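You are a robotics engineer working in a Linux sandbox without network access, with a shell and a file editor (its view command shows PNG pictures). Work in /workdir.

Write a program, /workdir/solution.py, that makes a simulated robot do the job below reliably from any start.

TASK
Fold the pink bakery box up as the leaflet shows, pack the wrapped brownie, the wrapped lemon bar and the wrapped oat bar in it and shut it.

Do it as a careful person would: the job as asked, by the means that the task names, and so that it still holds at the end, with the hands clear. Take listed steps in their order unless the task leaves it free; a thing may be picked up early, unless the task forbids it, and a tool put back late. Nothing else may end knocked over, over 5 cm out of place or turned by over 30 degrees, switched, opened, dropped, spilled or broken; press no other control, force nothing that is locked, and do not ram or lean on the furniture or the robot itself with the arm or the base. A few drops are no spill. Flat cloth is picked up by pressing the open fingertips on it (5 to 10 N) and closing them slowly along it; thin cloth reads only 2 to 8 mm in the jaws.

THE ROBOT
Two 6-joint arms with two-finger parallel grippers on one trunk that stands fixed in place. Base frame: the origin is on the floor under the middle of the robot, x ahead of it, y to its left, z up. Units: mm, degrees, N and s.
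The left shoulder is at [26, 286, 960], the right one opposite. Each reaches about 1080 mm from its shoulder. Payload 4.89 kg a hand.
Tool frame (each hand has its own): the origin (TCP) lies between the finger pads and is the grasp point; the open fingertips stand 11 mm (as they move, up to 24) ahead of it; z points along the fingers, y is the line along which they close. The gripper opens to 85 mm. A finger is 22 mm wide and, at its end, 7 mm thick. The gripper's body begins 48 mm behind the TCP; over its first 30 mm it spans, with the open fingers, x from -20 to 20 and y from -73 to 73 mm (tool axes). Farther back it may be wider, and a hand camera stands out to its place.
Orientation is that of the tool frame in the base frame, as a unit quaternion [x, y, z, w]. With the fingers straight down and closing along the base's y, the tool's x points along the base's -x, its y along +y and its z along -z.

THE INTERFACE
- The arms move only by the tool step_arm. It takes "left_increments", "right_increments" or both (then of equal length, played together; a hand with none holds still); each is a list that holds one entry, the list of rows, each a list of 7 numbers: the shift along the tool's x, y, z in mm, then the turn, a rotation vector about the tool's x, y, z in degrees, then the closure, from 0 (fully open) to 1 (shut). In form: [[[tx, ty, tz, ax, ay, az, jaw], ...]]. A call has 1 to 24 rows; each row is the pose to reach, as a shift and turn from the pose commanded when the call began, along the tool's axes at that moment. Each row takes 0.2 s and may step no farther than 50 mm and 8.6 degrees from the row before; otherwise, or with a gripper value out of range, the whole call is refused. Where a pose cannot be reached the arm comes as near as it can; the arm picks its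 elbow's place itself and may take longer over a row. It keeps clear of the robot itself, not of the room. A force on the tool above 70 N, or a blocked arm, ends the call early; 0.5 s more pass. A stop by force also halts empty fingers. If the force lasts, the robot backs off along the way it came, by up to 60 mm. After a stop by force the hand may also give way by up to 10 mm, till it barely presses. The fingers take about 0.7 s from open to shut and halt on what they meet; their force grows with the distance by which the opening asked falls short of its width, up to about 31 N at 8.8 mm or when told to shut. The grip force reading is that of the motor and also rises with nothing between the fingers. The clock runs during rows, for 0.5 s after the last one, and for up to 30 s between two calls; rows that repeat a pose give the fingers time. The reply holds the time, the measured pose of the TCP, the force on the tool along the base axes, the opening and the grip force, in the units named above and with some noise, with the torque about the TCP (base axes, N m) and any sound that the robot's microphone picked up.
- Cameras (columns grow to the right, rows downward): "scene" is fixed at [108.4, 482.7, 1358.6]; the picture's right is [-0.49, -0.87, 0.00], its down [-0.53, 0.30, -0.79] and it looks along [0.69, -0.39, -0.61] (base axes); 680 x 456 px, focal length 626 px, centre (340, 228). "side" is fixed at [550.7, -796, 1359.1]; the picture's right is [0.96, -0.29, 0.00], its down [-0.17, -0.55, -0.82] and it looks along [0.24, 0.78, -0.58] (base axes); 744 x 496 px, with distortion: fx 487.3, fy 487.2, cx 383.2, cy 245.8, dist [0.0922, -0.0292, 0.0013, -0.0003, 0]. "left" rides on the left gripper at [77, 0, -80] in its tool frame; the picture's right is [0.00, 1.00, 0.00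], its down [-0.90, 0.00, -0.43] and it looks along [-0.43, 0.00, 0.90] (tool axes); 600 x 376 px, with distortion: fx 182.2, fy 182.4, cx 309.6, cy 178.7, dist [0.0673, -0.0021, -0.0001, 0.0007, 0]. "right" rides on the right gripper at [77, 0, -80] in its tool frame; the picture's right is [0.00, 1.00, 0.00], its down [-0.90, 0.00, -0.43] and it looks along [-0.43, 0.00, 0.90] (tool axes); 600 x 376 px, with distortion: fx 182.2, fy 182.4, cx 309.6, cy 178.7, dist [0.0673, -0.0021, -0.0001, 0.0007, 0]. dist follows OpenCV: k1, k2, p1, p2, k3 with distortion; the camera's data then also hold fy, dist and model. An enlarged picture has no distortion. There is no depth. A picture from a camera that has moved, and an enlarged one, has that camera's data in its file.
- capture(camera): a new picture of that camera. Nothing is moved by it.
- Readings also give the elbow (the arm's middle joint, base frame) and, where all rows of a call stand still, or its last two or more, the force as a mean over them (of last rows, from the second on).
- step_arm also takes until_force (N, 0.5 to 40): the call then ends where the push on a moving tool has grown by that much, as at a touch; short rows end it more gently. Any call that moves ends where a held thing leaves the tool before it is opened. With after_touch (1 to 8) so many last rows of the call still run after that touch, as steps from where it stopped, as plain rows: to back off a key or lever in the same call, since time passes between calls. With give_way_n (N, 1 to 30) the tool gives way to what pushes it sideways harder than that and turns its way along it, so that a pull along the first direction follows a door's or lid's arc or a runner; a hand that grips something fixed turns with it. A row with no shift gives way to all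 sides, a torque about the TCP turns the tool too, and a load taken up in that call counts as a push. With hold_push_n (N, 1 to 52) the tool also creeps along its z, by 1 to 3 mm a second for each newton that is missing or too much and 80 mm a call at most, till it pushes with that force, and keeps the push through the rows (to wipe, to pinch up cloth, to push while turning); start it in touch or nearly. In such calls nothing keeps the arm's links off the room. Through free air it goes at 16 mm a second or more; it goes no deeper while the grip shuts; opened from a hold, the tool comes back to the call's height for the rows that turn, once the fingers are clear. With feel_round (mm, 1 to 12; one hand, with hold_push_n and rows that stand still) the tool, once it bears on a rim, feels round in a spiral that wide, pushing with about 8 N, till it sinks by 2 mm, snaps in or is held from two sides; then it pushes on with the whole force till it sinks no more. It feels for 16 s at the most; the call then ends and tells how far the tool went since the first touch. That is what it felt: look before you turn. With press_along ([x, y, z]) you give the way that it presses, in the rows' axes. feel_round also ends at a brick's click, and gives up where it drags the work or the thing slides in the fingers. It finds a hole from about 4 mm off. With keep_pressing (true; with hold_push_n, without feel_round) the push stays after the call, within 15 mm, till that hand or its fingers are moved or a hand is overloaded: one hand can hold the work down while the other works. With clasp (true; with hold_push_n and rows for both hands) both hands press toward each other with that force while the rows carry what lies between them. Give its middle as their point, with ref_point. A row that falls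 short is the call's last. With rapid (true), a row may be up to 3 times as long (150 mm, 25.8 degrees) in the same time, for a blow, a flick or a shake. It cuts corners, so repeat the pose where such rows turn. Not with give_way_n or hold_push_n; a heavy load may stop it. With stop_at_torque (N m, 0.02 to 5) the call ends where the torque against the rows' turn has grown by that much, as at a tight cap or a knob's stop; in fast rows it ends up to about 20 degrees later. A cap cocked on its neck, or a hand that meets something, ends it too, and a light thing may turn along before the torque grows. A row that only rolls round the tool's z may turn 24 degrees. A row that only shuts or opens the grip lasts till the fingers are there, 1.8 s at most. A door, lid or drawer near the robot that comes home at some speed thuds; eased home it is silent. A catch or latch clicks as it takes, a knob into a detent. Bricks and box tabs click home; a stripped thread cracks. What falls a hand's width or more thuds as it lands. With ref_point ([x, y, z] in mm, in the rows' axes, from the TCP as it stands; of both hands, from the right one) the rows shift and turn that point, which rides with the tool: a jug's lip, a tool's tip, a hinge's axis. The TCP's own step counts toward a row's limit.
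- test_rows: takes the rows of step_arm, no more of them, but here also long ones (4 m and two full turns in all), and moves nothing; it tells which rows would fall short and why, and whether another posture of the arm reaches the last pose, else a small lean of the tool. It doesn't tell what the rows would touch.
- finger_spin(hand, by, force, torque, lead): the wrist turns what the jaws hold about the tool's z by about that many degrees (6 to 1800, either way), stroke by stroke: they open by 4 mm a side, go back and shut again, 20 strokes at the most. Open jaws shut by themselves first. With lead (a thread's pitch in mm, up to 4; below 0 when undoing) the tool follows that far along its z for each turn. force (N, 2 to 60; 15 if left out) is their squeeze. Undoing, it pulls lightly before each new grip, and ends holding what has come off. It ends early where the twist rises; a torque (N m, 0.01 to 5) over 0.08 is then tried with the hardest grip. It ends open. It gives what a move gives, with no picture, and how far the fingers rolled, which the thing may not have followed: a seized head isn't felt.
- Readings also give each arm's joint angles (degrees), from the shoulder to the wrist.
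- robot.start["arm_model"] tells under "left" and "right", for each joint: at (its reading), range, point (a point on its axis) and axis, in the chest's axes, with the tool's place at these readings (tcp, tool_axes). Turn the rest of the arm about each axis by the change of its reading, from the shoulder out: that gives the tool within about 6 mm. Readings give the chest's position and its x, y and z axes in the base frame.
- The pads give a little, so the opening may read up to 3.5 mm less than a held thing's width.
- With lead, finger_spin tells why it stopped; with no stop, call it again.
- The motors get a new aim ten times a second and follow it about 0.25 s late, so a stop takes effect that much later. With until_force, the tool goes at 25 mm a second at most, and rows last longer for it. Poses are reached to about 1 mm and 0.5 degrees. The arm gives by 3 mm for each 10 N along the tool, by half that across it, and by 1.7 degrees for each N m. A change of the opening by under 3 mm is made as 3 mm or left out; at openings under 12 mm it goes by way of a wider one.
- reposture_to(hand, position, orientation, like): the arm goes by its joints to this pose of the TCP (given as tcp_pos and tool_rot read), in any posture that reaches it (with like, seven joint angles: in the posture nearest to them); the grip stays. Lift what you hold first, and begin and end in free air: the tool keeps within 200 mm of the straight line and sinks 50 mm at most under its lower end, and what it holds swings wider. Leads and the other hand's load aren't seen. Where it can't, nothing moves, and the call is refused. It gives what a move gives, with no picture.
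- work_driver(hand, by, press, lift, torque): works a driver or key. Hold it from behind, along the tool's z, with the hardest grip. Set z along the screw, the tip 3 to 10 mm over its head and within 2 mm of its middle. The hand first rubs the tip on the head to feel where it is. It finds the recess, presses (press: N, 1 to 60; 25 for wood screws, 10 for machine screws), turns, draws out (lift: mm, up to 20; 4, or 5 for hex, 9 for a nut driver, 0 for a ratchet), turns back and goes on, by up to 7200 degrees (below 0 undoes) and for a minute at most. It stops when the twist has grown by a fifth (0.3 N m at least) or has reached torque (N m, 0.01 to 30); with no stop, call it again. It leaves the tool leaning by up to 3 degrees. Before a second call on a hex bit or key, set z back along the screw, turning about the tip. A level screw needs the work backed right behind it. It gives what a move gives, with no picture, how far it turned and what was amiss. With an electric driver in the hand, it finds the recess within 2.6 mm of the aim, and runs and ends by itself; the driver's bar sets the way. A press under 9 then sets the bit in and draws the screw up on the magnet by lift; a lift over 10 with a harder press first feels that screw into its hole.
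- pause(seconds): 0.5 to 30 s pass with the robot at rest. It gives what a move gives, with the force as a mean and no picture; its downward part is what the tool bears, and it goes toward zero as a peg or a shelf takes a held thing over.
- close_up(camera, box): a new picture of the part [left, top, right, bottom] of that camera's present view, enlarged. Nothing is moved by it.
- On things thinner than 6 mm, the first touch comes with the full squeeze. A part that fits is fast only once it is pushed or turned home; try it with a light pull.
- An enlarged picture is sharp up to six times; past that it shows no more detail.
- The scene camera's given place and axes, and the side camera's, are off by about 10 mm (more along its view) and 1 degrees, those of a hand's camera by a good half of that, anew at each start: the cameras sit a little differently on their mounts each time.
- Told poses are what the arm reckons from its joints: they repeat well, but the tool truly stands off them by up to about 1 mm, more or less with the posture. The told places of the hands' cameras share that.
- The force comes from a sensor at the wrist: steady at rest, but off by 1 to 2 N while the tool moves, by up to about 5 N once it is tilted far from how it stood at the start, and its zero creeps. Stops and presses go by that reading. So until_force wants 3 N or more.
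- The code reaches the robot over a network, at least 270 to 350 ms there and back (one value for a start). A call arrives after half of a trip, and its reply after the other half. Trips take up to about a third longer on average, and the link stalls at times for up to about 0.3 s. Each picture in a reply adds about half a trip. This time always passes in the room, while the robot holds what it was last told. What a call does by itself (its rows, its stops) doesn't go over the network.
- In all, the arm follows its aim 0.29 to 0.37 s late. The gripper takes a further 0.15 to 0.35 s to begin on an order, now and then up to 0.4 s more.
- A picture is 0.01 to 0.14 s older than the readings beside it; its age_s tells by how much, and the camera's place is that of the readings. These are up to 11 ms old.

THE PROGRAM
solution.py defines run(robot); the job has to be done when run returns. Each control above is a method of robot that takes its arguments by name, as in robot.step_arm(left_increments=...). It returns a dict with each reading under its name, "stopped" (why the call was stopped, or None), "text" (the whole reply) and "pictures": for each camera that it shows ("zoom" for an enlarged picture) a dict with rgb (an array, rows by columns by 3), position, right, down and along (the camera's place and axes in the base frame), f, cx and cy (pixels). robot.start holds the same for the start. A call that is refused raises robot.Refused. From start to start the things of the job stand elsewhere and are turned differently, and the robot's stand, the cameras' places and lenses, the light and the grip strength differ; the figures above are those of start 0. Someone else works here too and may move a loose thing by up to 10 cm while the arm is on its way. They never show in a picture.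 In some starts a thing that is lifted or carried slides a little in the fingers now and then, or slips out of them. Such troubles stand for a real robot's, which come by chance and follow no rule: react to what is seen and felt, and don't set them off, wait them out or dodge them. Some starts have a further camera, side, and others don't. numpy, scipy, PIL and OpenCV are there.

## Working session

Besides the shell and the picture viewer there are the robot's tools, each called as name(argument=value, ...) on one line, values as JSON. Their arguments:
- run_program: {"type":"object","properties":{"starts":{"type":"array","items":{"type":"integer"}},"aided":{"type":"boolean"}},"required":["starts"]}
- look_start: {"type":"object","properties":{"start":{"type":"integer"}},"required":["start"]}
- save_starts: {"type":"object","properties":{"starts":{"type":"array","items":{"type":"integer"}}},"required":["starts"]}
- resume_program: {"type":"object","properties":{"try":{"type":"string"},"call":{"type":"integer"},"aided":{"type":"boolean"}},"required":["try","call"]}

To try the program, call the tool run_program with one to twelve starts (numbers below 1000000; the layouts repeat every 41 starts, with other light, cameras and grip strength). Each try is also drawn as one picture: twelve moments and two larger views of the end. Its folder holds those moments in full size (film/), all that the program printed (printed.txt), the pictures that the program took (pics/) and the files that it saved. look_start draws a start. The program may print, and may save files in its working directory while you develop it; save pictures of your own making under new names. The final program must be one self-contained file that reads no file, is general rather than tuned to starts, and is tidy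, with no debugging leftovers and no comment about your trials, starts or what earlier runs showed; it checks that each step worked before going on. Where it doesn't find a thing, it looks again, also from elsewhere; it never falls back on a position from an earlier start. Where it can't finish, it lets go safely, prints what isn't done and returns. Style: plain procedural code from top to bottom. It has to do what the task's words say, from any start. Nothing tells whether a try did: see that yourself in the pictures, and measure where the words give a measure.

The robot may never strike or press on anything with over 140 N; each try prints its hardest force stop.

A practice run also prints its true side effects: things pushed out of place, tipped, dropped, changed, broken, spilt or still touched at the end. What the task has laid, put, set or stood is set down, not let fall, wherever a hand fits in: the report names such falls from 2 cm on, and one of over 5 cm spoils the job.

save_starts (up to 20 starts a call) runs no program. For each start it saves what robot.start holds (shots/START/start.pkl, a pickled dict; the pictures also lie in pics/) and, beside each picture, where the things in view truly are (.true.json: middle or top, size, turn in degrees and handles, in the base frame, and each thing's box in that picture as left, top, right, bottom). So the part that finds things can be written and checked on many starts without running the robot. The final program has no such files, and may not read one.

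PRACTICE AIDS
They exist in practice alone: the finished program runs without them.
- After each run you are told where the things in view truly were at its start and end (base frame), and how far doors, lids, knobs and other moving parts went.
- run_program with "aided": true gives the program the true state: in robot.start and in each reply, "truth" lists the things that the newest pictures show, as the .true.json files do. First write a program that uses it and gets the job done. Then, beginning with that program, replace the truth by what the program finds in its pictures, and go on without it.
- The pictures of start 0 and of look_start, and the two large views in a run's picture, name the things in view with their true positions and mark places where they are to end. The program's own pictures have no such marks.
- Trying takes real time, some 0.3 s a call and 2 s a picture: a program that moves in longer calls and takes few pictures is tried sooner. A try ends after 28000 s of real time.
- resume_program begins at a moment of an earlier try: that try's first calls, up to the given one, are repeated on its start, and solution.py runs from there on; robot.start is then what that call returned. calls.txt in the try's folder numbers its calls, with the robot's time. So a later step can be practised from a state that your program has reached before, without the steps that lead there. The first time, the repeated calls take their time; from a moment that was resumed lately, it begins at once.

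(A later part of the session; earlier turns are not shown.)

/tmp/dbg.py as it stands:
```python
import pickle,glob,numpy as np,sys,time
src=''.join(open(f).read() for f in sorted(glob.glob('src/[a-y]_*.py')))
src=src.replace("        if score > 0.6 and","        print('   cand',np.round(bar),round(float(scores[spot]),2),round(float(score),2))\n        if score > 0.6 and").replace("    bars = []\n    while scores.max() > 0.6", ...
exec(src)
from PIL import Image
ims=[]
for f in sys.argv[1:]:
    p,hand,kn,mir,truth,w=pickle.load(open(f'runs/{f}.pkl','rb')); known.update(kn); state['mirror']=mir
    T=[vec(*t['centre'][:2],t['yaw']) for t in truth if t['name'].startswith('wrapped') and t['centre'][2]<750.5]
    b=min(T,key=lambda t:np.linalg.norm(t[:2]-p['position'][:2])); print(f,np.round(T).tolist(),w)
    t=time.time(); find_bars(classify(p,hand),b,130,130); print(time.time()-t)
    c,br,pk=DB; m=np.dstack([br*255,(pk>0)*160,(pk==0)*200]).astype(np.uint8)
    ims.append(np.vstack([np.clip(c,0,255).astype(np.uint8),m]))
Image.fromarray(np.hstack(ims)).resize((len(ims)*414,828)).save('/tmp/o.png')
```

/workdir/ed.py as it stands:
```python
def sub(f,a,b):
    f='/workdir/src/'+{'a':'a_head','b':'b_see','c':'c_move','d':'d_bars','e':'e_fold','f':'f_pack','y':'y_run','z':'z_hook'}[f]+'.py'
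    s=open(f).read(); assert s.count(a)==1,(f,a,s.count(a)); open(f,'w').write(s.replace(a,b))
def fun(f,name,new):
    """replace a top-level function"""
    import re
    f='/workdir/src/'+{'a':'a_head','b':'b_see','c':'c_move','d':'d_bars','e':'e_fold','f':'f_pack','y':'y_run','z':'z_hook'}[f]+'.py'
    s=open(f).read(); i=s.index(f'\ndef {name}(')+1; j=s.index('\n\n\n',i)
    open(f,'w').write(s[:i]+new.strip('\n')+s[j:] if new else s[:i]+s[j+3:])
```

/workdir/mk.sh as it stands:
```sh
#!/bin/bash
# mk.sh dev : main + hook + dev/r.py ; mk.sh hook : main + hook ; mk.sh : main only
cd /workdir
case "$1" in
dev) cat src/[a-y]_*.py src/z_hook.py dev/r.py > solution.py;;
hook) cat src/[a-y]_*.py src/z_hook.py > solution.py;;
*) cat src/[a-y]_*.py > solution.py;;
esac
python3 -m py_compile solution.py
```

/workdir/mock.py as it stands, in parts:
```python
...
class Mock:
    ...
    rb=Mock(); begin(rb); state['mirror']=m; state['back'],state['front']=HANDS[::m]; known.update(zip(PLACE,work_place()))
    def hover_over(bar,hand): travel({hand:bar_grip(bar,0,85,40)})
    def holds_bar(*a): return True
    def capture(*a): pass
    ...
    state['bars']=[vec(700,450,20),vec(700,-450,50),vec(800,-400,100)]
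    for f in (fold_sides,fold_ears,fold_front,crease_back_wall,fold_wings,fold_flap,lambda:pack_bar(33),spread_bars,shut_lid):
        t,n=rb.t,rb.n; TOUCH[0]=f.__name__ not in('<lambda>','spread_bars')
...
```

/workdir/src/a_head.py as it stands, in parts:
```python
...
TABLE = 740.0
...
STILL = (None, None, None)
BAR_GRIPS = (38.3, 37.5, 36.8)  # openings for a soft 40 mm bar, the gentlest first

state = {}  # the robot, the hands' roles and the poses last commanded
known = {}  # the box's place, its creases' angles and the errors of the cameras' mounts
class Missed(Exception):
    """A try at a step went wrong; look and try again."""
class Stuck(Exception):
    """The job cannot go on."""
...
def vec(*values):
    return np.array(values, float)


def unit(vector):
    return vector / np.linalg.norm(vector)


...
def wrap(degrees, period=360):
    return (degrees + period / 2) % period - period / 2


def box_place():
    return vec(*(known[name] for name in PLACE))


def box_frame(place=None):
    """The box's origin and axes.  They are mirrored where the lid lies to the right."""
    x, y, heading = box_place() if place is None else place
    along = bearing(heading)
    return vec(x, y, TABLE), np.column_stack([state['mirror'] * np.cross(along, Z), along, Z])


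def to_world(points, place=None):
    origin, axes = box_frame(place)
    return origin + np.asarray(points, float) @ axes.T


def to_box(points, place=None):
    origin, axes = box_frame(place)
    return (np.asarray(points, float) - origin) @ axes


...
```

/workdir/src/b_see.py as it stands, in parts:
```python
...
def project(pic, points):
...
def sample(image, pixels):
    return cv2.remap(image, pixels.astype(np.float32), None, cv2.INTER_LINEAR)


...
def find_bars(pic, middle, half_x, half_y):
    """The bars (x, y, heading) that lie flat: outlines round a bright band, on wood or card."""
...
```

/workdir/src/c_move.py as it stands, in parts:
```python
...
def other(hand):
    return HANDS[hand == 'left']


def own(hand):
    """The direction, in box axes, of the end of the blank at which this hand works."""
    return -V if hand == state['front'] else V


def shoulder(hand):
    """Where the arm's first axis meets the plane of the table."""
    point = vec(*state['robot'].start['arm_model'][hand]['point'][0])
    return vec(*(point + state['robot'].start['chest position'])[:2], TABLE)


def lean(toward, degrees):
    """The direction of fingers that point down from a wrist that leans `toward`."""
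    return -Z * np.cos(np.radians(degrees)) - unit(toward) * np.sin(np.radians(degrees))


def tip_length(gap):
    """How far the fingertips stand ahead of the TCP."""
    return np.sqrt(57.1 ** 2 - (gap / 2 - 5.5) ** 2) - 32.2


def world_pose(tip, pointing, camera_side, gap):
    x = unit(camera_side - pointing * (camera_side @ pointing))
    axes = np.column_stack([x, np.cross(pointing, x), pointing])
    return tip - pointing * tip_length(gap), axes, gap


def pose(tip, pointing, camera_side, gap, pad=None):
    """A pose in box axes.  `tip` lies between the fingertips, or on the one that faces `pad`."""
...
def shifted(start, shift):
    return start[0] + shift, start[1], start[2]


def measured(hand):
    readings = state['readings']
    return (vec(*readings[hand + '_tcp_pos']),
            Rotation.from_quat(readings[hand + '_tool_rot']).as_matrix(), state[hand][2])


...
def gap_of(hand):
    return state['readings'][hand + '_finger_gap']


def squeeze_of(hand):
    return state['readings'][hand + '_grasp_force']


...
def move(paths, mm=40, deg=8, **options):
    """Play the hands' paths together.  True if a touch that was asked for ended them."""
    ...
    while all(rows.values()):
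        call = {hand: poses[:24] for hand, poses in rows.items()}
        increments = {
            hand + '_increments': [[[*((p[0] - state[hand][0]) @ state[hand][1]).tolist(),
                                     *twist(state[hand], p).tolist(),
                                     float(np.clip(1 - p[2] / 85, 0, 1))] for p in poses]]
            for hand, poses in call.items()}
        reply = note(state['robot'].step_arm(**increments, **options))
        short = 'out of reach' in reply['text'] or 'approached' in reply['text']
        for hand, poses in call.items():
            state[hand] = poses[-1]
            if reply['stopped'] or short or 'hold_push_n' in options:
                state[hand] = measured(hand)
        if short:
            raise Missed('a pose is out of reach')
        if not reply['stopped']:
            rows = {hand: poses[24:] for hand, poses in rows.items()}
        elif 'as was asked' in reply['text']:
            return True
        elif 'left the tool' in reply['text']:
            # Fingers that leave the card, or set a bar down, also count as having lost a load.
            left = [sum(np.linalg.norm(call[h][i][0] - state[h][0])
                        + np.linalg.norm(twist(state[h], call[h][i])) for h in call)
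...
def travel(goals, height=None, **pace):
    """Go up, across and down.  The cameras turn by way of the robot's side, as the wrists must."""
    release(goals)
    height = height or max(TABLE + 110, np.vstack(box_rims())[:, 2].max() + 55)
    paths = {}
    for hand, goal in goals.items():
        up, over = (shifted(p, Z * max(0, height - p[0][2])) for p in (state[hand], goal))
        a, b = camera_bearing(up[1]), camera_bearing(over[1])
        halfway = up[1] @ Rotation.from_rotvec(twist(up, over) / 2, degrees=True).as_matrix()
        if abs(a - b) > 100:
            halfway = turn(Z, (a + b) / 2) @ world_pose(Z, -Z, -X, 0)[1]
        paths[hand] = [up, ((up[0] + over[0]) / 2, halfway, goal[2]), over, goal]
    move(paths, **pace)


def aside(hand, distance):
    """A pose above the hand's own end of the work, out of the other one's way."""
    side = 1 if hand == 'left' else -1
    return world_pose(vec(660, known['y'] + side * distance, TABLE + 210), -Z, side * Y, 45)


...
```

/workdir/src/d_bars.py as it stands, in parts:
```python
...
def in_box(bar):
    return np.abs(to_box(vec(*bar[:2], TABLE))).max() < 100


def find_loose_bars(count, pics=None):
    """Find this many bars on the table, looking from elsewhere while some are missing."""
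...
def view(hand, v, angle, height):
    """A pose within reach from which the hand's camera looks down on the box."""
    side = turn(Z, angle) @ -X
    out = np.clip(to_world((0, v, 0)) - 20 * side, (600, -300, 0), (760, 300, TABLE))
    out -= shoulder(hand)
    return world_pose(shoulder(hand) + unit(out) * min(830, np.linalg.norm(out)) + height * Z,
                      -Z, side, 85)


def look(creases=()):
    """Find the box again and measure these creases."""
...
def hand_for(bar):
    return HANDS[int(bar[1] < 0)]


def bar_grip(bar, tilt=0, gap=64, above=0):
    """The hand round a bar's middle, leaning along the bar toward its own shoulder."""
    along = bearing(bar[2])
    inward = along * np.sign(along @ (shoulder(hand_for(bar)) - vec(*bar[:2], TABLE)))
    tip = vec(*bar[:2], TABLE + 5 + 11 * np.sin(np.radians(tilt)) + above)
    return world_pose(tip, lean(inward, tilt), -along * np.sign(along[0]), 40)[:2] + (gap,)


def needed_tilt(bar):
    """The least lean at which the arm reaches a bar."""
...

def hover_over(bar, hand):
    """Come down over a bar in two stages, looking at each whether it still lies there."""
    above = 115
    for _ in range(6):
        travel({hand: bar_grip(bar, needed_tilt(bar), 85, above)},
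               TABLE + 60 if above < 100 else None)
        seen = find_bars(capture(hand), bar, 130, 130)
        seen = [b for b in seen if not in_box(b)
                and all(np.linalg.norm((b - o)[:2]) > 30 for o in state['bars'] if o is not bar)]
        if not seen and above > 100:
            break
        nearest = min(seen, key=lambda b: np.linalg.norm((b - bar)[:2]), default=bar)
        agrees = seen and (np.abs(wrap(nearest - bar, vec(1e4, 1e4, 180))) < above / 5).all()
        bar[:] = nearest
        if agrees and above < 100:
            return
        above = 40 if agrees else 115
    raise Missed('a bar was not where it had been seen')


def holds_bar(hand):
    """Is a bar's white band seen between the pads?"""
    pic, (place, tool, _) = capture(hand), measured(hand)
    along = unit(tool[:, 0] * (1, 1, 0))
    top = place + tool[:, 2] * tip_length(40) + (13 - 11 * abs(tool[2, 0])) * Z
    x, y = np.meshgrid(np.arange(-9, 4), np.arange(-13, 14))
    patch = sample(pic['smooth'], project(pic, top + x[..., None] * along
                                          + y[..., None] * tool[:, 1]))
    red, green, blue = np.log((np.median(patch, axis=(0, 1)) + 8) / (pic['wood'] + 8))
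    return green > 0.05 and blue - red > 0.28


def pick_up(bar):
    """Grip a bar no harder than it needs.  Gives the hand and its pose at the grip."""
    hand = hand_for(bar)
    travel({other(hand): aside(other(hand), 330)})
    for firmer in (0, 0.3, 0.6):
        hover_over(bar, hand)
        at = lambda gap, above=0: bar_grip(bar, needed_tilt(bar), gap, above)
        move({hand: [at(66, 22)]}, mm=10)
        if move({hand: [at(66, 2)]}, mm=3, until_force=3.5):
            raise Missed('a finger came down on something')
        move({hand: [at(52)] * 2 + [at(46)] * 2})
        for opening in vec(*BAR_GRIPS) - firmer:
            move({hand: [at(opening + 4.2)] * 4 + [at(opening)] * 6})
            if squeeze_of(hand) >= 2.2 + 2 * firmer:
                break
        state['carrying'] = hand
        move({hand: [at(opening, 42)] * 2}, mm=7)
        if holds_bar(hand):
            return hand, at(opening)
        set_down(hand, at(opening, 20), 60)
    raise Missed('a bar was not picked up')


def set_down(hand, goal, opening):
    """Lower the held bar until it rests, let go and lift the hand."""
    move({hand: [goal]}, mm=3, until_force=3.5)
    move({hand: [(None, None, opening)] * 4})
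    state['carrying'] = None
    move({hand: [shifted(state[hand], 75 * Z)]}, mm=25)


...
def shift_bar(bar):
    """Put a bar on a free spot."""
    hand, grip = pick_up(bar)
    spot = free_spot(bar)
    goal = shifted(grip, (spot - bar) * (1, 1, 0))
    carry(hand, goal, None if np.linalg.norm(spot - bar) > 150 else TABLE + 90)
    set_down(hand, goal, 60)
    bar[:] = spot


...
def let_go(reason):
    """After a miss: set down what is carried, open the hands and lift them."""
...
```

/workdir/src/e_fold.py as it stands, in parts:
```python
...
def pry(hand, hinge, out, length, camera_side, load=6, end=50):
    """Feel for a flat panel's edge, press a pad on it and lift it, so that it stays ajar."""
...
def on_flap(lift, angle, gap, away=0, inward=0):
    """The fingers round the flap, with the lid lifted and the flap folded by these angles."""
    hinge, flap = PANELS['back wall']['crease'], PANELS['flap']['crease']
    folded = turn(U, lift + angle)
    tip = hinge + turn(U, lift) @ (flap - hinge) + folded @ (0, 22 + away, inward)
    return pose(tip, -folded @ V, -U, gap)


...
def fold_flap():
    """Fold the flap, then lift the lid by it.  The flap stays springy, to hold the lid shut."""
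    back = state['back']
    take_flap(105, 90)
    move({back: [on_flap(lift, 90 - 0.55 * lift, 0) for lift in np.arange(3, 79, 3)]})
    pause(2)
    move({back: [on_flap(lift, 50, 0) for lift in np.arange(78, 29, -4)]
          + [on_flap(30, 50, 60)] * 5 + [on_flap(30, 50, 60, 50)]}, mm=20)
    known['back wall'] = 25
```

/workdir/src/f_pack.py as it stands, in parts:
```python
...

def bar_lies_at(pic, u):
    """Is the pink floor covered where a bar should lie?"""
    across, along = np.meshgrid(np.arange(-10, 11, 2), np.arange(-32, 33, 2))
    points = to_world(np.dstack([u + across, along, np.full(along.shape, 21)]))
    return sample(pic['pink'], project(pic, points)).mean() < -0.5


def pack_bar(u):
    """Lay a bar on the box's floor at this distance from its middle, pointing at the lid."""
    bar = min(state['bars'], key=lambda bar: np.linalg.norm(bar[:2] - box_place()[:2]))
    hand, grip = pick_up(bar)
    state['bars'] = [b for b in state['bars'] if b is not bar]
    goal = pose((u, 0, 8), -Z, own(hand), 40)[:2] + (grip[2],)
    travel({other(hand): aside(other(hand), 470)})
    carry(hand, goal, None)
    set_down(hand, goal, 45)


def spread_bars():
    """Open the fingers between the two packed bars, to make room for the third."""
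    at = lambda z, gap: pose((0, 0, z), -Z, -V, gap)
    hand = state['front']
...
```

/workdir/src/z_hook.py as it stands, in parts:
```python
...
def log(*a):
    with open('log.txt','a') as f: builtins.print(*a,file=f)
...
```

```bash
cd /workdir && PYTHONPATH=/workdir python3 - <<'E'
from ed import *
sub('a',"""BAR_GRIPS = (38.3, 37.5, 36.8)  # openings for a soft 40 mm bar, the gentlest first
""","""BAR_GRIP = 38.3  # the opening that holds a 40 mm bar without denting it
""")
sub('c',"""        short = 'out of reach' in reply['text'] or 'approached' in reply['text']
        for hand, poses in call.items():
            state[hand] = poses[-1]
            if reply['stopped'] or short or 'hold_push_n' in options:
                state[hand] = measured(hand)
        if short:
""","""        for hand, poses in call.items():
            state[hand] = poses[-1]
            if reply['stopped'] or 'hold_push_n' in options:
                state[hand] = measured(hand)
        if 'out of reach' in reply['text'] or 'approached' in reply['text']:
""")
sub('c',"""    move(paths, **pace)
""","""    move(paths, **pace)
    for hand, goal in goals.items():
        if np.linalg.norm(measured(hand)[0] - goal[0]) > 4.5:
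            state[hand] = measured(hand)
            move({hand: [goal]})
""")
fun('d','hover_over','''
def hover_over(bar, hand):
    """Come down over a bar in two stages, looking at each whether it still lies there."""
    above, been_low = 115, False
    for _ in range(6):
        travel({hand: bar_grip(bar, needed_tilt(bar), 85, above)},
               TABLE + 60 if above < 100 else None)
        seen = find_bars(capture(hand), bar, 130, 130)
        seen = [b for b in seen if not in_box(b)
                and all(np.linalg.norm((b - o)[:2]) > 30 for o in state['bars'] if o is not bar)]
        if not seen and above > 100:
            break
        nearest = min(seen, key=lambda b: np.linalg.norm((b - bar)[:2]), default=bar)
        leeway = 5 if been_low and above > 100 else above / 5
        agrees = seen and (np.abs(wrap(nearest - bar, vec(1e4, 1e4, 180))) < leeway).all()
        bar[:] = nearest
        been_low |= above < 100
        if agrees and been_low:
            return
        above = 40 if agrees else 115
    raise Missed('a bar was not where it had been seen')
''')
fun('d','holds_bar','''
def holds_bar(hand):
    """Is a bar's white band seen between the pads?"""
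    pic, (place, tool, _) = capture(hand), measured(hand)
    along = unit(tool[:, 0] * (1, 1, 0))
    top = place + tool[:, 2] * tip_length(40) + (13 - 11 * abs(tool[2, 0])) * Z
    x, y = np.meshgrid(np.arange(-9, 4), np.arange(-13, 14))
    patch = project(pic, top + x[..., None] * along + y[..., None] * tool[:, 1])
    colour = np.median(sample(pic['smooth'], patch), axis=(0, 1))
    red, green, blue = np.log((colour + 8) / (pic['wood'] + 8))
    return green > 0.05 and blue - red > 0.28 and sample(pic['pink'], patch).mean() < 0
''')
fun('d','pick_up','''
def pick_up(bar):
    """Grip a bar no harder than it needs.  Gives the hand and its pose at the grip."""
    hand = hand_for(bar)
    travel({other(hand): aside(other(hand), 330)})
    for firmer in (0, 0.3, 0.6):
        hover_over(bar, hand)
        at = lambda gap, above=0: bar_grip(bar, needed_tilt(bar), gap, above)
        move({hand: [at(66, 40), at(66, 22)]}, mm=12)
        if move({hand: [at(66, 2)]}, mm=3, until_force=3.5):
            raise Missed('a finger came down on something')
        for opening in (BAR_GRIP - firmer, BAR_GRIP - firmer - 1.2):
            move({hand: [at(47)] * 4})
            move({hand: [at(opening + 4.2)] * 4 + [at(opening)] * 6})
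            if gap_of(hand) < 37.6 or gap_of(hand) + squeeze_of(hand) / 2 > 39.7:
                break  # else the bar is a soft one, which gives way and needs a deeper grip
        state['carrying'] = hand
        move({hand: [at(opening, 42)] * 2}, mm=7)
        if holds_bar(hand):
            return hand, at(opening)
        set_down(hand, at(opening), 60)
    raise Missed('a bar was not picked up')
''')
fun('d','carry','''
def carry(hand, goal, by_way_of=()):
    """Bring the held bar to above its place, just over the walls, and check that it is there."""
    height = goal[0][2] + 70
    way = [(vec(*spot[:2], height), *goal[1:]) for spot in (*by_way_of, goal[0])]
    travel({hand: way[0]}, height, mm=25, deg=6)
    move({hand: way + [shifted(goal, 42 * Z)] * 3}, mm=20)
    if not holds_bar(hand) and squeeze_of(hand) < 0.9:
        state['carrying'] = None
        raise Missed('a bar slipped out of the fingers')
''')
sub('d',"""    carry(hand, goal, None if np.linalg.norm(spot - bar) > 150 else TABLE + 90)
""","""    carry(hand, goal)
""")
fun('f','bar_lies_at','''
def floor_cover():
    """Look into the box: how many bars' worth of its floor is covered in each of the LANES."""
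    pic = look(['back wall'])
    u, v = np.meshgrid(LANES, np.arange(-76, 81, 2))
    points = to_world(np.dstack([u, v, np.full(u.shape, 20)]))
    return (sample(pic['pink'], project(pic, points)) < 0).sum(0) / 1000
''')
sub('a',"""BAR_GRIP =""","""LANES = np.arange(-86, 87, 2)  # strips of the box's floor, by their u
BAR_GRIP =""")
fun('f','pack_bar','''
def pack_bar(u):
    """Carry a bar round the lid and the front, over the far side, and lay it down at this u."""
    bar = min(state['bars'], key=lambda bar: np.linalg.norm(bar[:2] - box_place()[:2]))
    hand, grip = pick_up(bar)
    state['bars'] = [b for b in state['bars'] if b is not bar]
    travel({other(hand): aside(other(hand), 470)})
    v = to_box(grip[0])[1]
    way = [within_reach(hand, to_world((160, np.clip(v, *span), 0)), 880)
           for span in ((-170, 390), (-50, 80))]
    goal = pose((u, 0, 8), -Z, own(hand), 40)[:2] + (grip[2],)
    carry(hand, goal, way)
    set_down(hand, goal, 45)
''')
fun('f','pack','''
def nudge_box(shift):
    """Take the box by its front wall and slide it a little."""
    hand = state['front']
    at = lambda z, gap: pose((0, -83.3, z), -Z, -U, gap)
    travel({state['back']: aside(state['back'], 470), hand: at(70, 34)})
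    if move({hand: [at(36, 34)]}, mm=4, until_force=5):
        raise Missed('a finger came down on the front wall')
    move({hand: [at(36, 0)] * 6 + [shifted(at(36, 0), box_frame()[1] @ shift)] * 2}, mm=8)
    move({hand: [(None, None, 34)] * 4 + [shifted(state[hand], 60 * Z)[:2] + (34,)]}, mm=20)
    known['x'], known['y'], _ = to_world(shift)
    look(['back wall'])


def find_fallen_bar(count):
    """Find the bars on the table again, and move the box away from one that lies against it."""
    try:
        find_loose_bars(count)
    except Stuck:
        nudge_box(-50 * U)
        find_loose_bars(count)
    for bar in state['bars']:
        spot = to_box(vec(*bar[:2], TABLE))
        gap = np.clip(spot, (-93, -88, 0), (93, 300, 0)) - spot
        if 0 < np.linalg.norm(gap) < 58:
            nudge_box(unit(gap) * (70 - np.linalg.norm(gap)))


def pack():
    cover = np.zeros(len(LANES))
    for _ in range(8):
        count, before = len(state['bars']), cover.sum()
        in_lane = lambda u: cover[np.abs(LANES - u) <= (21 if u else 7)].sum()
        u = min((-33, 33, 0), key=lambda u: max(0.05, in_lane(u)))
        try:
            if u == 0 and in_lane(0) < 0.05:
                spread_bars()
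            pack_bar(u)
        except Missed as reason:
            let_go(reason)
        cover = floor_cover()
        if cover.sum() < before + 0.3:
            find_fallen_bar(count)
        elif not state['bars']:
            return
    raise Stuck('a bar could not be laid in the box')
''')
sub('c',"""def lean(toward""",'''def within_reach(hand, point, reach):
    """A point of the table, drawn toward the shoulder if it lies farther off than this."""
    out = point - shoulder(hand)
    return shoulder(hand) + unit(out) * min(reach, np.linalg.norm(out))


def lean(toward''')
sub('c',"""    out = np.clip(to_world((0, v, 0)) - 20 * side, (600, -300, 0), (760, 300, TABLE))
    out -= shoulder(hand)
    return world_pose(shoulder(hand) + unit(out) * min(830, np.linalg.norm(out)) + height * Z,
                      -Z, side, 85)
""","""    spot = np.clip(to_world((0, v, 0)) - 20 * side, (600, -300, 0), (760, 300, TABLE))
    return world_pose(within_reach(hand, spot, 830) + height * Z, -Z, side, 85)
""")
sub('e',"""    move({back: [on_flap(lift, 90 - 0.55 * lift, 0) for lift in np.arange(3, 79, 3)]})
""","""    with suppress(Missed):  # the last few degrees may lie too near the other arm
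        move({back: [on_flap(lift, 90 - 0.6 * lift, 0) for lift in np.arange(3, 79, 3)]})
""")
sub('e',"""on_flap(lift, 50, 0) for lift in np.arange(78, 29, -4)]""","""on_flap(lift, min(50, 90 - 0.6 * lift), 0) for lift in np.arange(74, 29, -4)]""")
E
./mk.sh hook; cat mock.py | head -60; python3 /tmp/dbg.py 034_start0/c10 2>&1 | tail -8
```

```text
import glob,pickle,sys,numpy as np
src=''.join(open(f).read() for f in sorted(glob.glob('src/[a-y]_*.py')))
exec(src)
class Mock:
    class Refused(Exception): pass
    def __init__(s):
        s.start=pickle.load(open('shots/14/start.pkl','rb')); s.t=0; s.n=0
        s.p={h:(vec(*s.start[h+'_tcp_pos']),Rotation.from_quat(s.start[h+'_tool_rot']).as_matrix(),85.) for h in HANDS}
    def rep(s,stop=None):
        r={'time':s.t,'stopped':stop,'text':stop or ''}
        for h in HANDS:
            r[h+'_tcp_pos']=s.p[h][0]; r[h+'_tool_rot']=Rotation.from_matrix(s.p[h][1]).as_quat(); r[h+'_finger_gap']=max(3,s.p[h][2]); r[h+'_contact_force']=[0,0,0]
        return r
    def pause(s,seconds): s.t+=seconds+.4; return s.rep()
    def step_arm(s,**k):
        s.n+=1
        for h in HANDS:
            if h+'_increments' in k:
                rows=np.array(k[h+'_increments'][0]); assert len(rows)<=24
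                d=np.diff(np.vstack([np.zeros(7),rows]),axis=0); assert np.linalg.norm(d[:,:3],axis=1).max()<=50
                R=Rotation.from_rotvec(np.vstack([np.zeros(3),rows[:,3:6]]),degrees=True)
                assert np.degrees((R[:-1].inv()*R[1:]).magnitude()).max()<=8.6
                p,T,g=s.p[h]; r=rows[len(rows)*2//3] if 'until_force' in k and TOUCH[0] else rows[-1]
                s.p[h]=(p+T@r[:3],T@Rotation.from_rotvec(r[3:6],degrees=True).as_matrix(),85*(1-r[6])); n=len(rows)
        s.t+=n*.2+.9
        return s.rep('touch as was asked' if 'until_force' in k and TOUCH[0] else None)
TOUCH=[True]
for m in (1,-1):
    rb=Mock(); begin(rb); state['mirror']=m; state['back'],state['front']=HANDS[::m]; known.update(zip(PLACE,work_place()))
    def hover_over(bar,hand): travel({hand:bar_grip(bar,0,85,40)})
    def holds_bar(*a): return True
    def capture(*a): pass
    def search_crease(*a): pass
    state['bars']=[vec(700,450,20),vec(700,-450,50),vec(800,-400,100)]
    for f in (fold_sides,fold_ears,fold_front,crease_back_wall,fold_wings,fold_flap,lambda:pack_bar(33),spread_bars,shut_lid):
        t,n=rb.t,rb.n; TOUCH[0]=f.__name__ not in('<lambda>','spread_bars')
        f(); travel({state['front']: view(state['front'],50, 0, 250), state['back']: aside(state['back'], 470)})
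        print(f.__name__,round(rb.t-t),rb.n-n,end='; ')
    print()
034_start0/c10 [[887.0, -337.0, 168.0], [777.0, -425.0, 30.0], [876.0, 420.0, -9.0]] ['hover_over', 'pick_up']
   cand [ 887. -337.  168.] 0.97 0.97
   cand [ 805. -407.   32.] 0.73 0.61
   cand [ 789. -355.   80.] 0.54 0.29
0.6581189632415771Traceback (most recent call last):
  File "<stdin>", line 173, in <module>
  File "/workdir/ed.py", line 3, in sub
    s=open(f).read(); assert s.count(a)==1,(f,a,s.count(a)); open(f,'w').write(s.replace(a,b))
                             ^^^^^^^^^^^^^
AssertionError: ('/workdir/src/c_move.py', '    out = np.clip(to_world((0, v, 0)) - 20 * side, (600, -300, 0), (760, 300, TABLE))\n    out -= shoulder(hand)\n    return world_pose(shoulder(hand) + unit(out) * min(830, np.linalg.norm(out)) + height * Z,\n                      -Z, side, 85)\n', 0)
```

```bash
cd /workdir && PYTHONPATH=/workdir python3 - <<'E'
from ed import *
sub('d',"""    out = np.clip(to_world((0, v, 0)) - 20 * side, (600, -300, 0), (760, 300, TABLE))
    out -= shoulder(hand)
    return world_pose(shoulder(hand) + unit(out) * min(830, np.linalg.norm(out)) + height * Z,
                      -Z, side, 85)
""","""    spot = np.clip(to_world((0, v, 0)) - 20 * side, (600, -300, 0), (760, 300, TABLE))
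    return world_pose(within_reach(hand, spot, 830) + height * Z, -Z, side, 85)
""")
sub('e',"""    move({back: [on_flap(lift, 90 - 0.55 * lift, 0) for lift in np.arange(3, 79, 3)]})
""","""    with suppress(Missed):  # the last few degrees may lie too near the other arm
        move({back: [on_flap(lift, 90 - 0.6 * lift, 0) for lift in np.arange(3, 79, 3)]})
""")
sub('e',"""on_flap(lift, 50, 0) for lift in np.arange(78, 29, -4)]""","""on_flap(lift, min(50, 90 - 0.6 * lift), 0) for lift in np.arange(74, 29, -4)]""")
open('/workdir/src/f_pack.py','a').write('')
fun('f','pack','''
def pack():
    cover, loose = np.zeros(len(LANES)), 3
    for _ in range(8):
        before = cover.sum()
        in_lane = lambda u: cover[np.abs(LANES - u) <= (21 if u else 7)].sum()
        u = min((-33, 33, 0), key=lambda u: max(0.05, in_lane(u)))
        try:
            if u == 0 and in_lane(0) < 0.05:
                spread_bars()
            pack_bar(u)
        except Missed as reason:
            let_go(reason)
        cover = floor_cover()
        if cover.sum() < before + 0.3:
            find_fallen_bar(loose)
        elif (loose := loose - 1) == 0:
            return
    raise Stuck('a bar could not be laid in the box')
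''')
E
sed -i 's/crease_back_wall/stand_back_wall/; s/r\[h+._contact_force.\]=\[0,0,0\]/r[h+"_contact_force"]=FORCE; r[h+"_grasp_force"]=3/' mock.py
python3 - <<'E'
s=open('/workdir/mock.py').read()
s=s.replace("TOUCH=[True]","TOUCH=[True]; FORCE=[0,0,0]\ndef pry(*a,**k): pass\ndef look(*a): pass").replace("spread_bars,shut_lid","spread_bars,lambda:nudge_box(-50*U),shut_lid")
open('/workdir/mock.py','w').write(s)
E
python3 mock.py; ./mk.sh hook
```

```text
fold_sides 78 21; fold_ears 119 33; fold_front 115 44; stand_back_wall 59 19; fold_wings 65 16; fold_flap 51 17; <lambda> 43 15; spread_bars 15 4; <lambda> 14 5; shut_lid 66 19; 
fold_sides 79 21; fold_ears 119 33; fold_front 115 44; stand_back_wall 59 19; fold_wings 65 16; fold_flap 51 17; <lambda> 40 14; spread_bars 15 4; <lambda> 14 5; shut_lid 66 19; 
```

run_program(starts=[9,12,35,14,1,2,5,13,16,20], aided=true)

```text
start 9: the program ran to its end; ended at 1002 s after 372 calls; force stops 0; side effects: none; picture: runs/038_start9/film.png
truly, at the start (base frame, mm): pink bakery box middle [840.0, -107.0, 741.0], turned 165.0 degrees; wrapped brownie middle [641.0, -441.0, 749.0], turned 75.0 degrees; pink bakery box inside top [840.0, -108.0, 743.0], turned 165.0 degrees; wrapped lemon bar middle [884.0, -519.0, 749.0], turned -136.0 degrees; wrapped oat bar middle [697.0, 299.0, 749.0], turned 121.0 degrees; pink bakery box right front ear middle [755.0, 32.0, 741.0], turned to -0.0 degrees (shut 90.0, open 0.0); pink bakery box right side middle [726.0, -76.0, 741.0], turned to 0.0 degrees (shut 90.0, open 0.0); pink bakery box right lid wing middle [678.0, -296.0, 741.0], turned to 0.0 degrees (shut 90.0, open 0.0); pink bakery box lid flap middle [756.0, -420.0, 741.0], turned to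 0.0 degrees (shut 90.0, open 0.0); pink bakery box right back ear middle [697.0, -185.0, 741.0], turned to 0.0 degrees (shut 90.0, open 0.0); pink bakery box lid middle [783.0, -320.0, 741.0], turned to 0.0 degrees (shut 90.0, open 0.0); pink bakery box front wall middle [869.0, 3.0, 741.0], turned to -0.0 degrees (shut 90.0, open 0.0)
truly, at the end (base frame, mm): pink bakery box middle [704.0, 101.0, 741.0], turned -179.0 degrees; wrapped brownie middle [762.0, 100.0, 752.0], turned 92.0 degrees; pink bakery box inside top [704.0, 100.0, 743.0], turned -179.0 degrees; wrapped lemon bar middle [706.0, 104.0, 752.0], turned -88.0 degrees; wrapped oat bar middle [652.0, 100.0, 752.0], turned 90.0 degrees; pink bakery box lid middle [704.0, 94.0, 791.0], turned to 94.4 degrees (shut 90.0, open 0.0); pink bakery box back wall middle [706.0, 14.0, 768.0], turned to 87.8 degrees (shut 90.0, open 0.0); pink bakery box left back ear middle [768.0, 19.0, 768.0], turned to 89.5 degrees (shut 90.0, open 0.0); pink bakery box left lid wing middle [790.0, 99.0, 771.0], turned to 94.3 degrees (shut 90.0, open 0.0); pink bakery box wall top middle [702.0, 185.0, 794.0], turned to 91.7 degrees (shut 90.0, open 0.0); pink bakery box left side middle [796.0, 103.0, 768.0], turned to 89.7 degrees (shut 90.0, open 0.0); pink bakery box right back ear middle [644.0, 16.0, 768.0], turned to 89.5 degrees (shut 90.0, open 0.0); pink bakery box right lid wing middle [619.0, 95.0, 771.0], turned to 94.0 degrees (shut 90.0, open 0.0); pink bakery box right side middle [612.0, 99.0, 768.0], turned to 89.7 degrees (shut 90.0, open 0.0); pink bakery box lid flap middle [702.0, 176.0, 766.0], turned to 85.3 degrees (shut 90.0, open 0.0); pink bakery box inner wall middle [702.0, 181.0, 768.0],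 turned to 87.5 degrees (shut 90.0, open 0.0)
truly, parts that move: pink bakery box right front ear turns from 90 (shut) to 0 (open) degrees: -0 at the start, -26.2 to 146.2 on the way, 89.6 at the end; pink bakery box right side turns from 90 (shut) to 0 (open) degrees: 0 at the start, 0 to 145.6 on the way, 89.7 at the end; pink bakery box right lid wing turns from 90 (shut) to 0 (open) degrees: 0 at the start, 0 to 159.1 on the way, 94 at the end; pink bakery box lid flap turns from 90 (shut) to 0 (open) degrees: 0 at the start, 0 to 98.4 on the way, 85.3 at the end; pink bakery box right back ear turns from 90 (shut) to 0 (open) degrees: 0 at the start, -26.2 to 145.4 on the way, 89.5 at the end; pink bakery box lid turns from 90 (shut) to 0 (open) degrees: 0 at the start, -1 to 94.4 on the way, 94.4 at the end; pink bakery box front wall turns from 90 (shut) to 0 (open) degrees: -0 at the start, -0 to 90.8 on the way, 89.5 at the end; pink bakery box back wall turns from 90 (shut) to 0 (open) degrees: -0 at the start, -0.7 to 90.5 on the way, 87.8 at the end
The box is folded, packed and shut.

start 12: the program ran to its end; ended at 1069 s after 390 calls; force stops 0; side effects: none; picture: runs/038_start12/film.png
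truly, at the start (base frame, mm): pink bakery box middle [778.0, -126.0, 741.0], turned 17.0 degrees; wrapped brownie middle [710.0, -490.0, 749.0], turned -121.0 degrees; pink bakery box inside top [778.0, -125.0, 743.0], turned 17.0 degrees; wrapped lemon bar middle [963.0, -353.0, 749.0], turned -37.0 degrees; wrapped oat bar middle [694.0, 325.0, 749.0], turned -61.0 degrees; pink bakery box left lid wing middle [609.0, 57.0, 741.0], turned to 0.0 degrees (shut 90.0, open 0.0); pink bakery box lid flap middle [682.0, 184.0, 741.0], turned to 0.0 degrees (shut 90.0, open 0.0); pink bakery box lid middle [713.0, 85.0, 741.0], turned to 0.0 degrees (shut 90.0, open 0.0); pink bakery box left back ear middle [632.0, -54.0, 741.0], turned to 0.0 degrees (shut 90.0, open 0.0); pink bakery box left front ear middle [699.0, -269.0, 741.0], turned to -0.0 degrees (shut 90.0, open 0.0); pink bakery box back wall middle [745.0, -18.0, 741.0], turned to -0.0 degrees (shut 90.0, open 0.0); pink bakery box right lid wing middle [815.0, 120.0, 741.0], turned to 0.0 degrees (shut 90.0, open 0.0); pink bakery box inner wall middle [830.0, -291.0, 741.0], turned to -0.0 degrees (shut 90.0, open 0.0); pink bakery box wall top middle [821.0, -263.0, 741.0], turned to -0.0 degrees (shut 90.0, open 0.0); pink bakery box front wall middle [812.0, -234.0, 741.0], turned to -0.0 degrees (shut 90.0, open 0.0)
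truly, at the end (base frame, mm): pink bakery box middle [689.0, -110.0, 741.0], turned -1.0 degrees; wrapped brownie middle [744.0, -104.0, 752.0], turned -94.0 degrees; pink bakery box inside top [689.0, -108.0, 743.0], turned -1.0 degrees; wrapped lemon bar middle [632.0, -101.0, 752.0], turned 87.0 degrees; wrapped oat bar middle [688.0, -104.0, 752.0], turned -93.0 degrees; pink bakery box lid flap middle [696.0, 186.0, 840.0], turned to 49.4 degrees (shut 90.0, open 0.0); pink bakery box right lid wing middle [778.0, 96.0, 810.0], turned to 97.1 degrees (shut 90.0, open 0.0); pink bakery box lid middle [694.0, 102.0, 790.0], turned to -0.5 degrees (shut 90.0, open 0.0); pink bakery box left lid wing middle [609.0, 100.0, 810.0], turned to 96.1 degrees (shut 90.0, open 0.0); pink bakery box right back ear middle [756.0, -25.0, 770.0], turned to 83.7 degrees (shut 90.0, open 0.0); pink bakery box left back ear middle [627.0, -23.0, 770.0], turned to 85.1 degrees (shut 90.0, open 0.0); pink bakery box back wall middle [692.0, 1.0, 751.0], turned to 21.3 degrees (shut 90.0, open 0.0); pink bakery box right side middle [783.0, -112.0, 768.0], turned to 85.2 degrees (shut 90.0, open 0.0); pink bakery box left side middle [596.0, -108.0, 768.0], turned to 85.5 degrees (shut 90.0, open 0.0); pink bakery box inner wall middle [687.0, -203.0, 796.0], turned to 61.0 degrees (shut 90.0, open 0.0); pink bakery box right front ear middle [752.0, -197.0, 770.0], turned to 84.7 degrees (shut 90.0, open 0.0)
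truly, parts that move: pink bakery box left lid wing turns from 90 (shut) to 0 (open) degrees: 0 at the start, -0.1 to 161.2 on the way, 96.1 at the end; pink bakery box lid flap turns from 90 (shut) to 0 (open) degrees: 0 at the start, 0 to 96.2 on the way, 49.4 at the end; pink bakery box lid turns from 90 (shut) to 0 (open) degrees: 0 at the start, -1 to 0.5 on the way, -0.5 at the end; pink bakery box left back ear turns from 90 (shut) to 0 (open) degrees: 0 at the start, -27.7 to 145.6 on the way, 85.1 at the end; pink bakery box left front ear turns from 90 (shut) to 0 (open) degrees: -0 at the start, -27.7 to 146 on the way, 85 at the end; pink bakery box back wall turns from 90 (shut) to 0 (open) degrees: -0 at the start, -0.4 to 83.1 on the way, 21.3 at the end; pink bakery box right lid wing turns from 90 (shut) to 0 (open) degrees: 0 at the start, 0 to 162.8 on the way, 97.1 at the end; pink bakery box inner wall turns from 90 (shut) to 0 (open) degrees: -0 at the start, -0.5 to 105.6 on the way, 61 at the end
a pose is out of reach.
a pose is out of reach.
a pose is out of reach.
three tries failed.
Not done: shut the lid

start 35: the program ran to its end; ended at 1683 s after 668 calls; force stops 0; side effects: bar brownie was dropped, not set down; wrapped brownie was let fall 6 cm into its place; picture: runs/038_start35/film.png
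truly, at the start (base frame, mm): pink bakery box middle [796.0, -126.0, 741.0], turned 52.0 degrees; wrapped brownie middle [672.0, -328.0, 749.0], turned 165.0 degrees; pink bakery box inside top [794.0, -125.0, 743.0], turned 52.0 degrees; wrapped lemon bar middle [824.0, -406.0, 749.0], turned 100.0 degrees; wrapped oat bar middle [883.0, 229.0, 749.0], turned 130.0 degrees; pink bakery box lid flap middle [539.0, 73.0, 741.0], turned to -0.0 degrees (shut 90.0, open 0.0); pink bakery box right lid wing middle [684.0, 96.0, 741.0], turned to 0.0 degrees (shut 90.0, open 0.0); pink bakery box lid middle [621.0, 9.0, 741.0], turned to -0.0 degrees (shut 90.0, open 0.0); pink bakery box left lid wing middle [552.0, -74.0, 741.0], turned to 0.0 degrees (shut 90.0, open 0.0); pink bakery box left side middle [724.0, -220.0, 741.0], turned to 0.0 degrees (shut 90.0, open 0.0); pink bakery box back wall middle [706.0, -57.0, 741.0], turned to -0.0 degrees (shut 90.0, open 0.0); pink bakery box right back ear middle [779.0, 36.0, 741.0], turned to 0.0 degrees (shut 90.0, open 0.0); pink bakery box left front ear middle [813.0, -288.0, 741.0], turned to -0.0 degrees (shut 90.0, open 0.0); pink bakery box left back ear middle [635.0, -151.0, 741.0], turned to 0.0 degrees (shut 90.0, open 0.0)
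truly, at the end (base frame, mm): 
truly, parts that move: pink bakery box lid flap turns from 90 (shut) to 0 (open) degrees: -0 at the start, -0 to 100.7 on the way, 49.6 at the end; pink bakery box right lid wing turns from 90 (shut) to 0 (open) degrees: 0 at the start, 0 to 158.6 on the way, 94.5 at the end; pink bakery box lid turns from 90 (shut) to 0 (open) degrees: -0 at the start, -1 to 0.3 on the way, -0.5 at the end; pink bakery box left lid wing turns from 90 (shut) to 0 (open) degrees: 0 at the start, 0 to 159 on the way, 94.7 at the end; pink bakery box left side turns from 90 (shut) to 0 (open) degrees: 0 at the start, 0 to 146.6 on the way, 89.5 at the end; pink bakery box back wall turns from 90 (shut) to 0 (open) degrees: -0 at the start, -1.4 to 83.5 on the way, 21.5 at the end; pink bakery box right back ear turns from 90 (shut) to 0 (open) degrees: 0 at the start, -27.5 to 145.2 on the way, 84.4 at the end; pink bakery box left front ear turns from 90 (shut) to 0 (open) degrees: -0 at the start, -27.9 to 145.3 on the way, 89.6 at the end
a bar slipped out of the fingers.
a bar slipped out of the fingers.
a bar slipped out of the fingers.
a bar slipped out of the fingers.
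a bar slipped out of the fingers.
a bar slipped out of the fingers.
a bar slipped out of the fingers.
a bar slipped out of the fingers.
a bar could not be laid in the box.
Not done: pack the bars, shut the lid

start 14: the program ran to its end; ended at 1306 s after 488 calls; force stops 0; side effects: bar oat broken; picture: runs/038_start14/film.png
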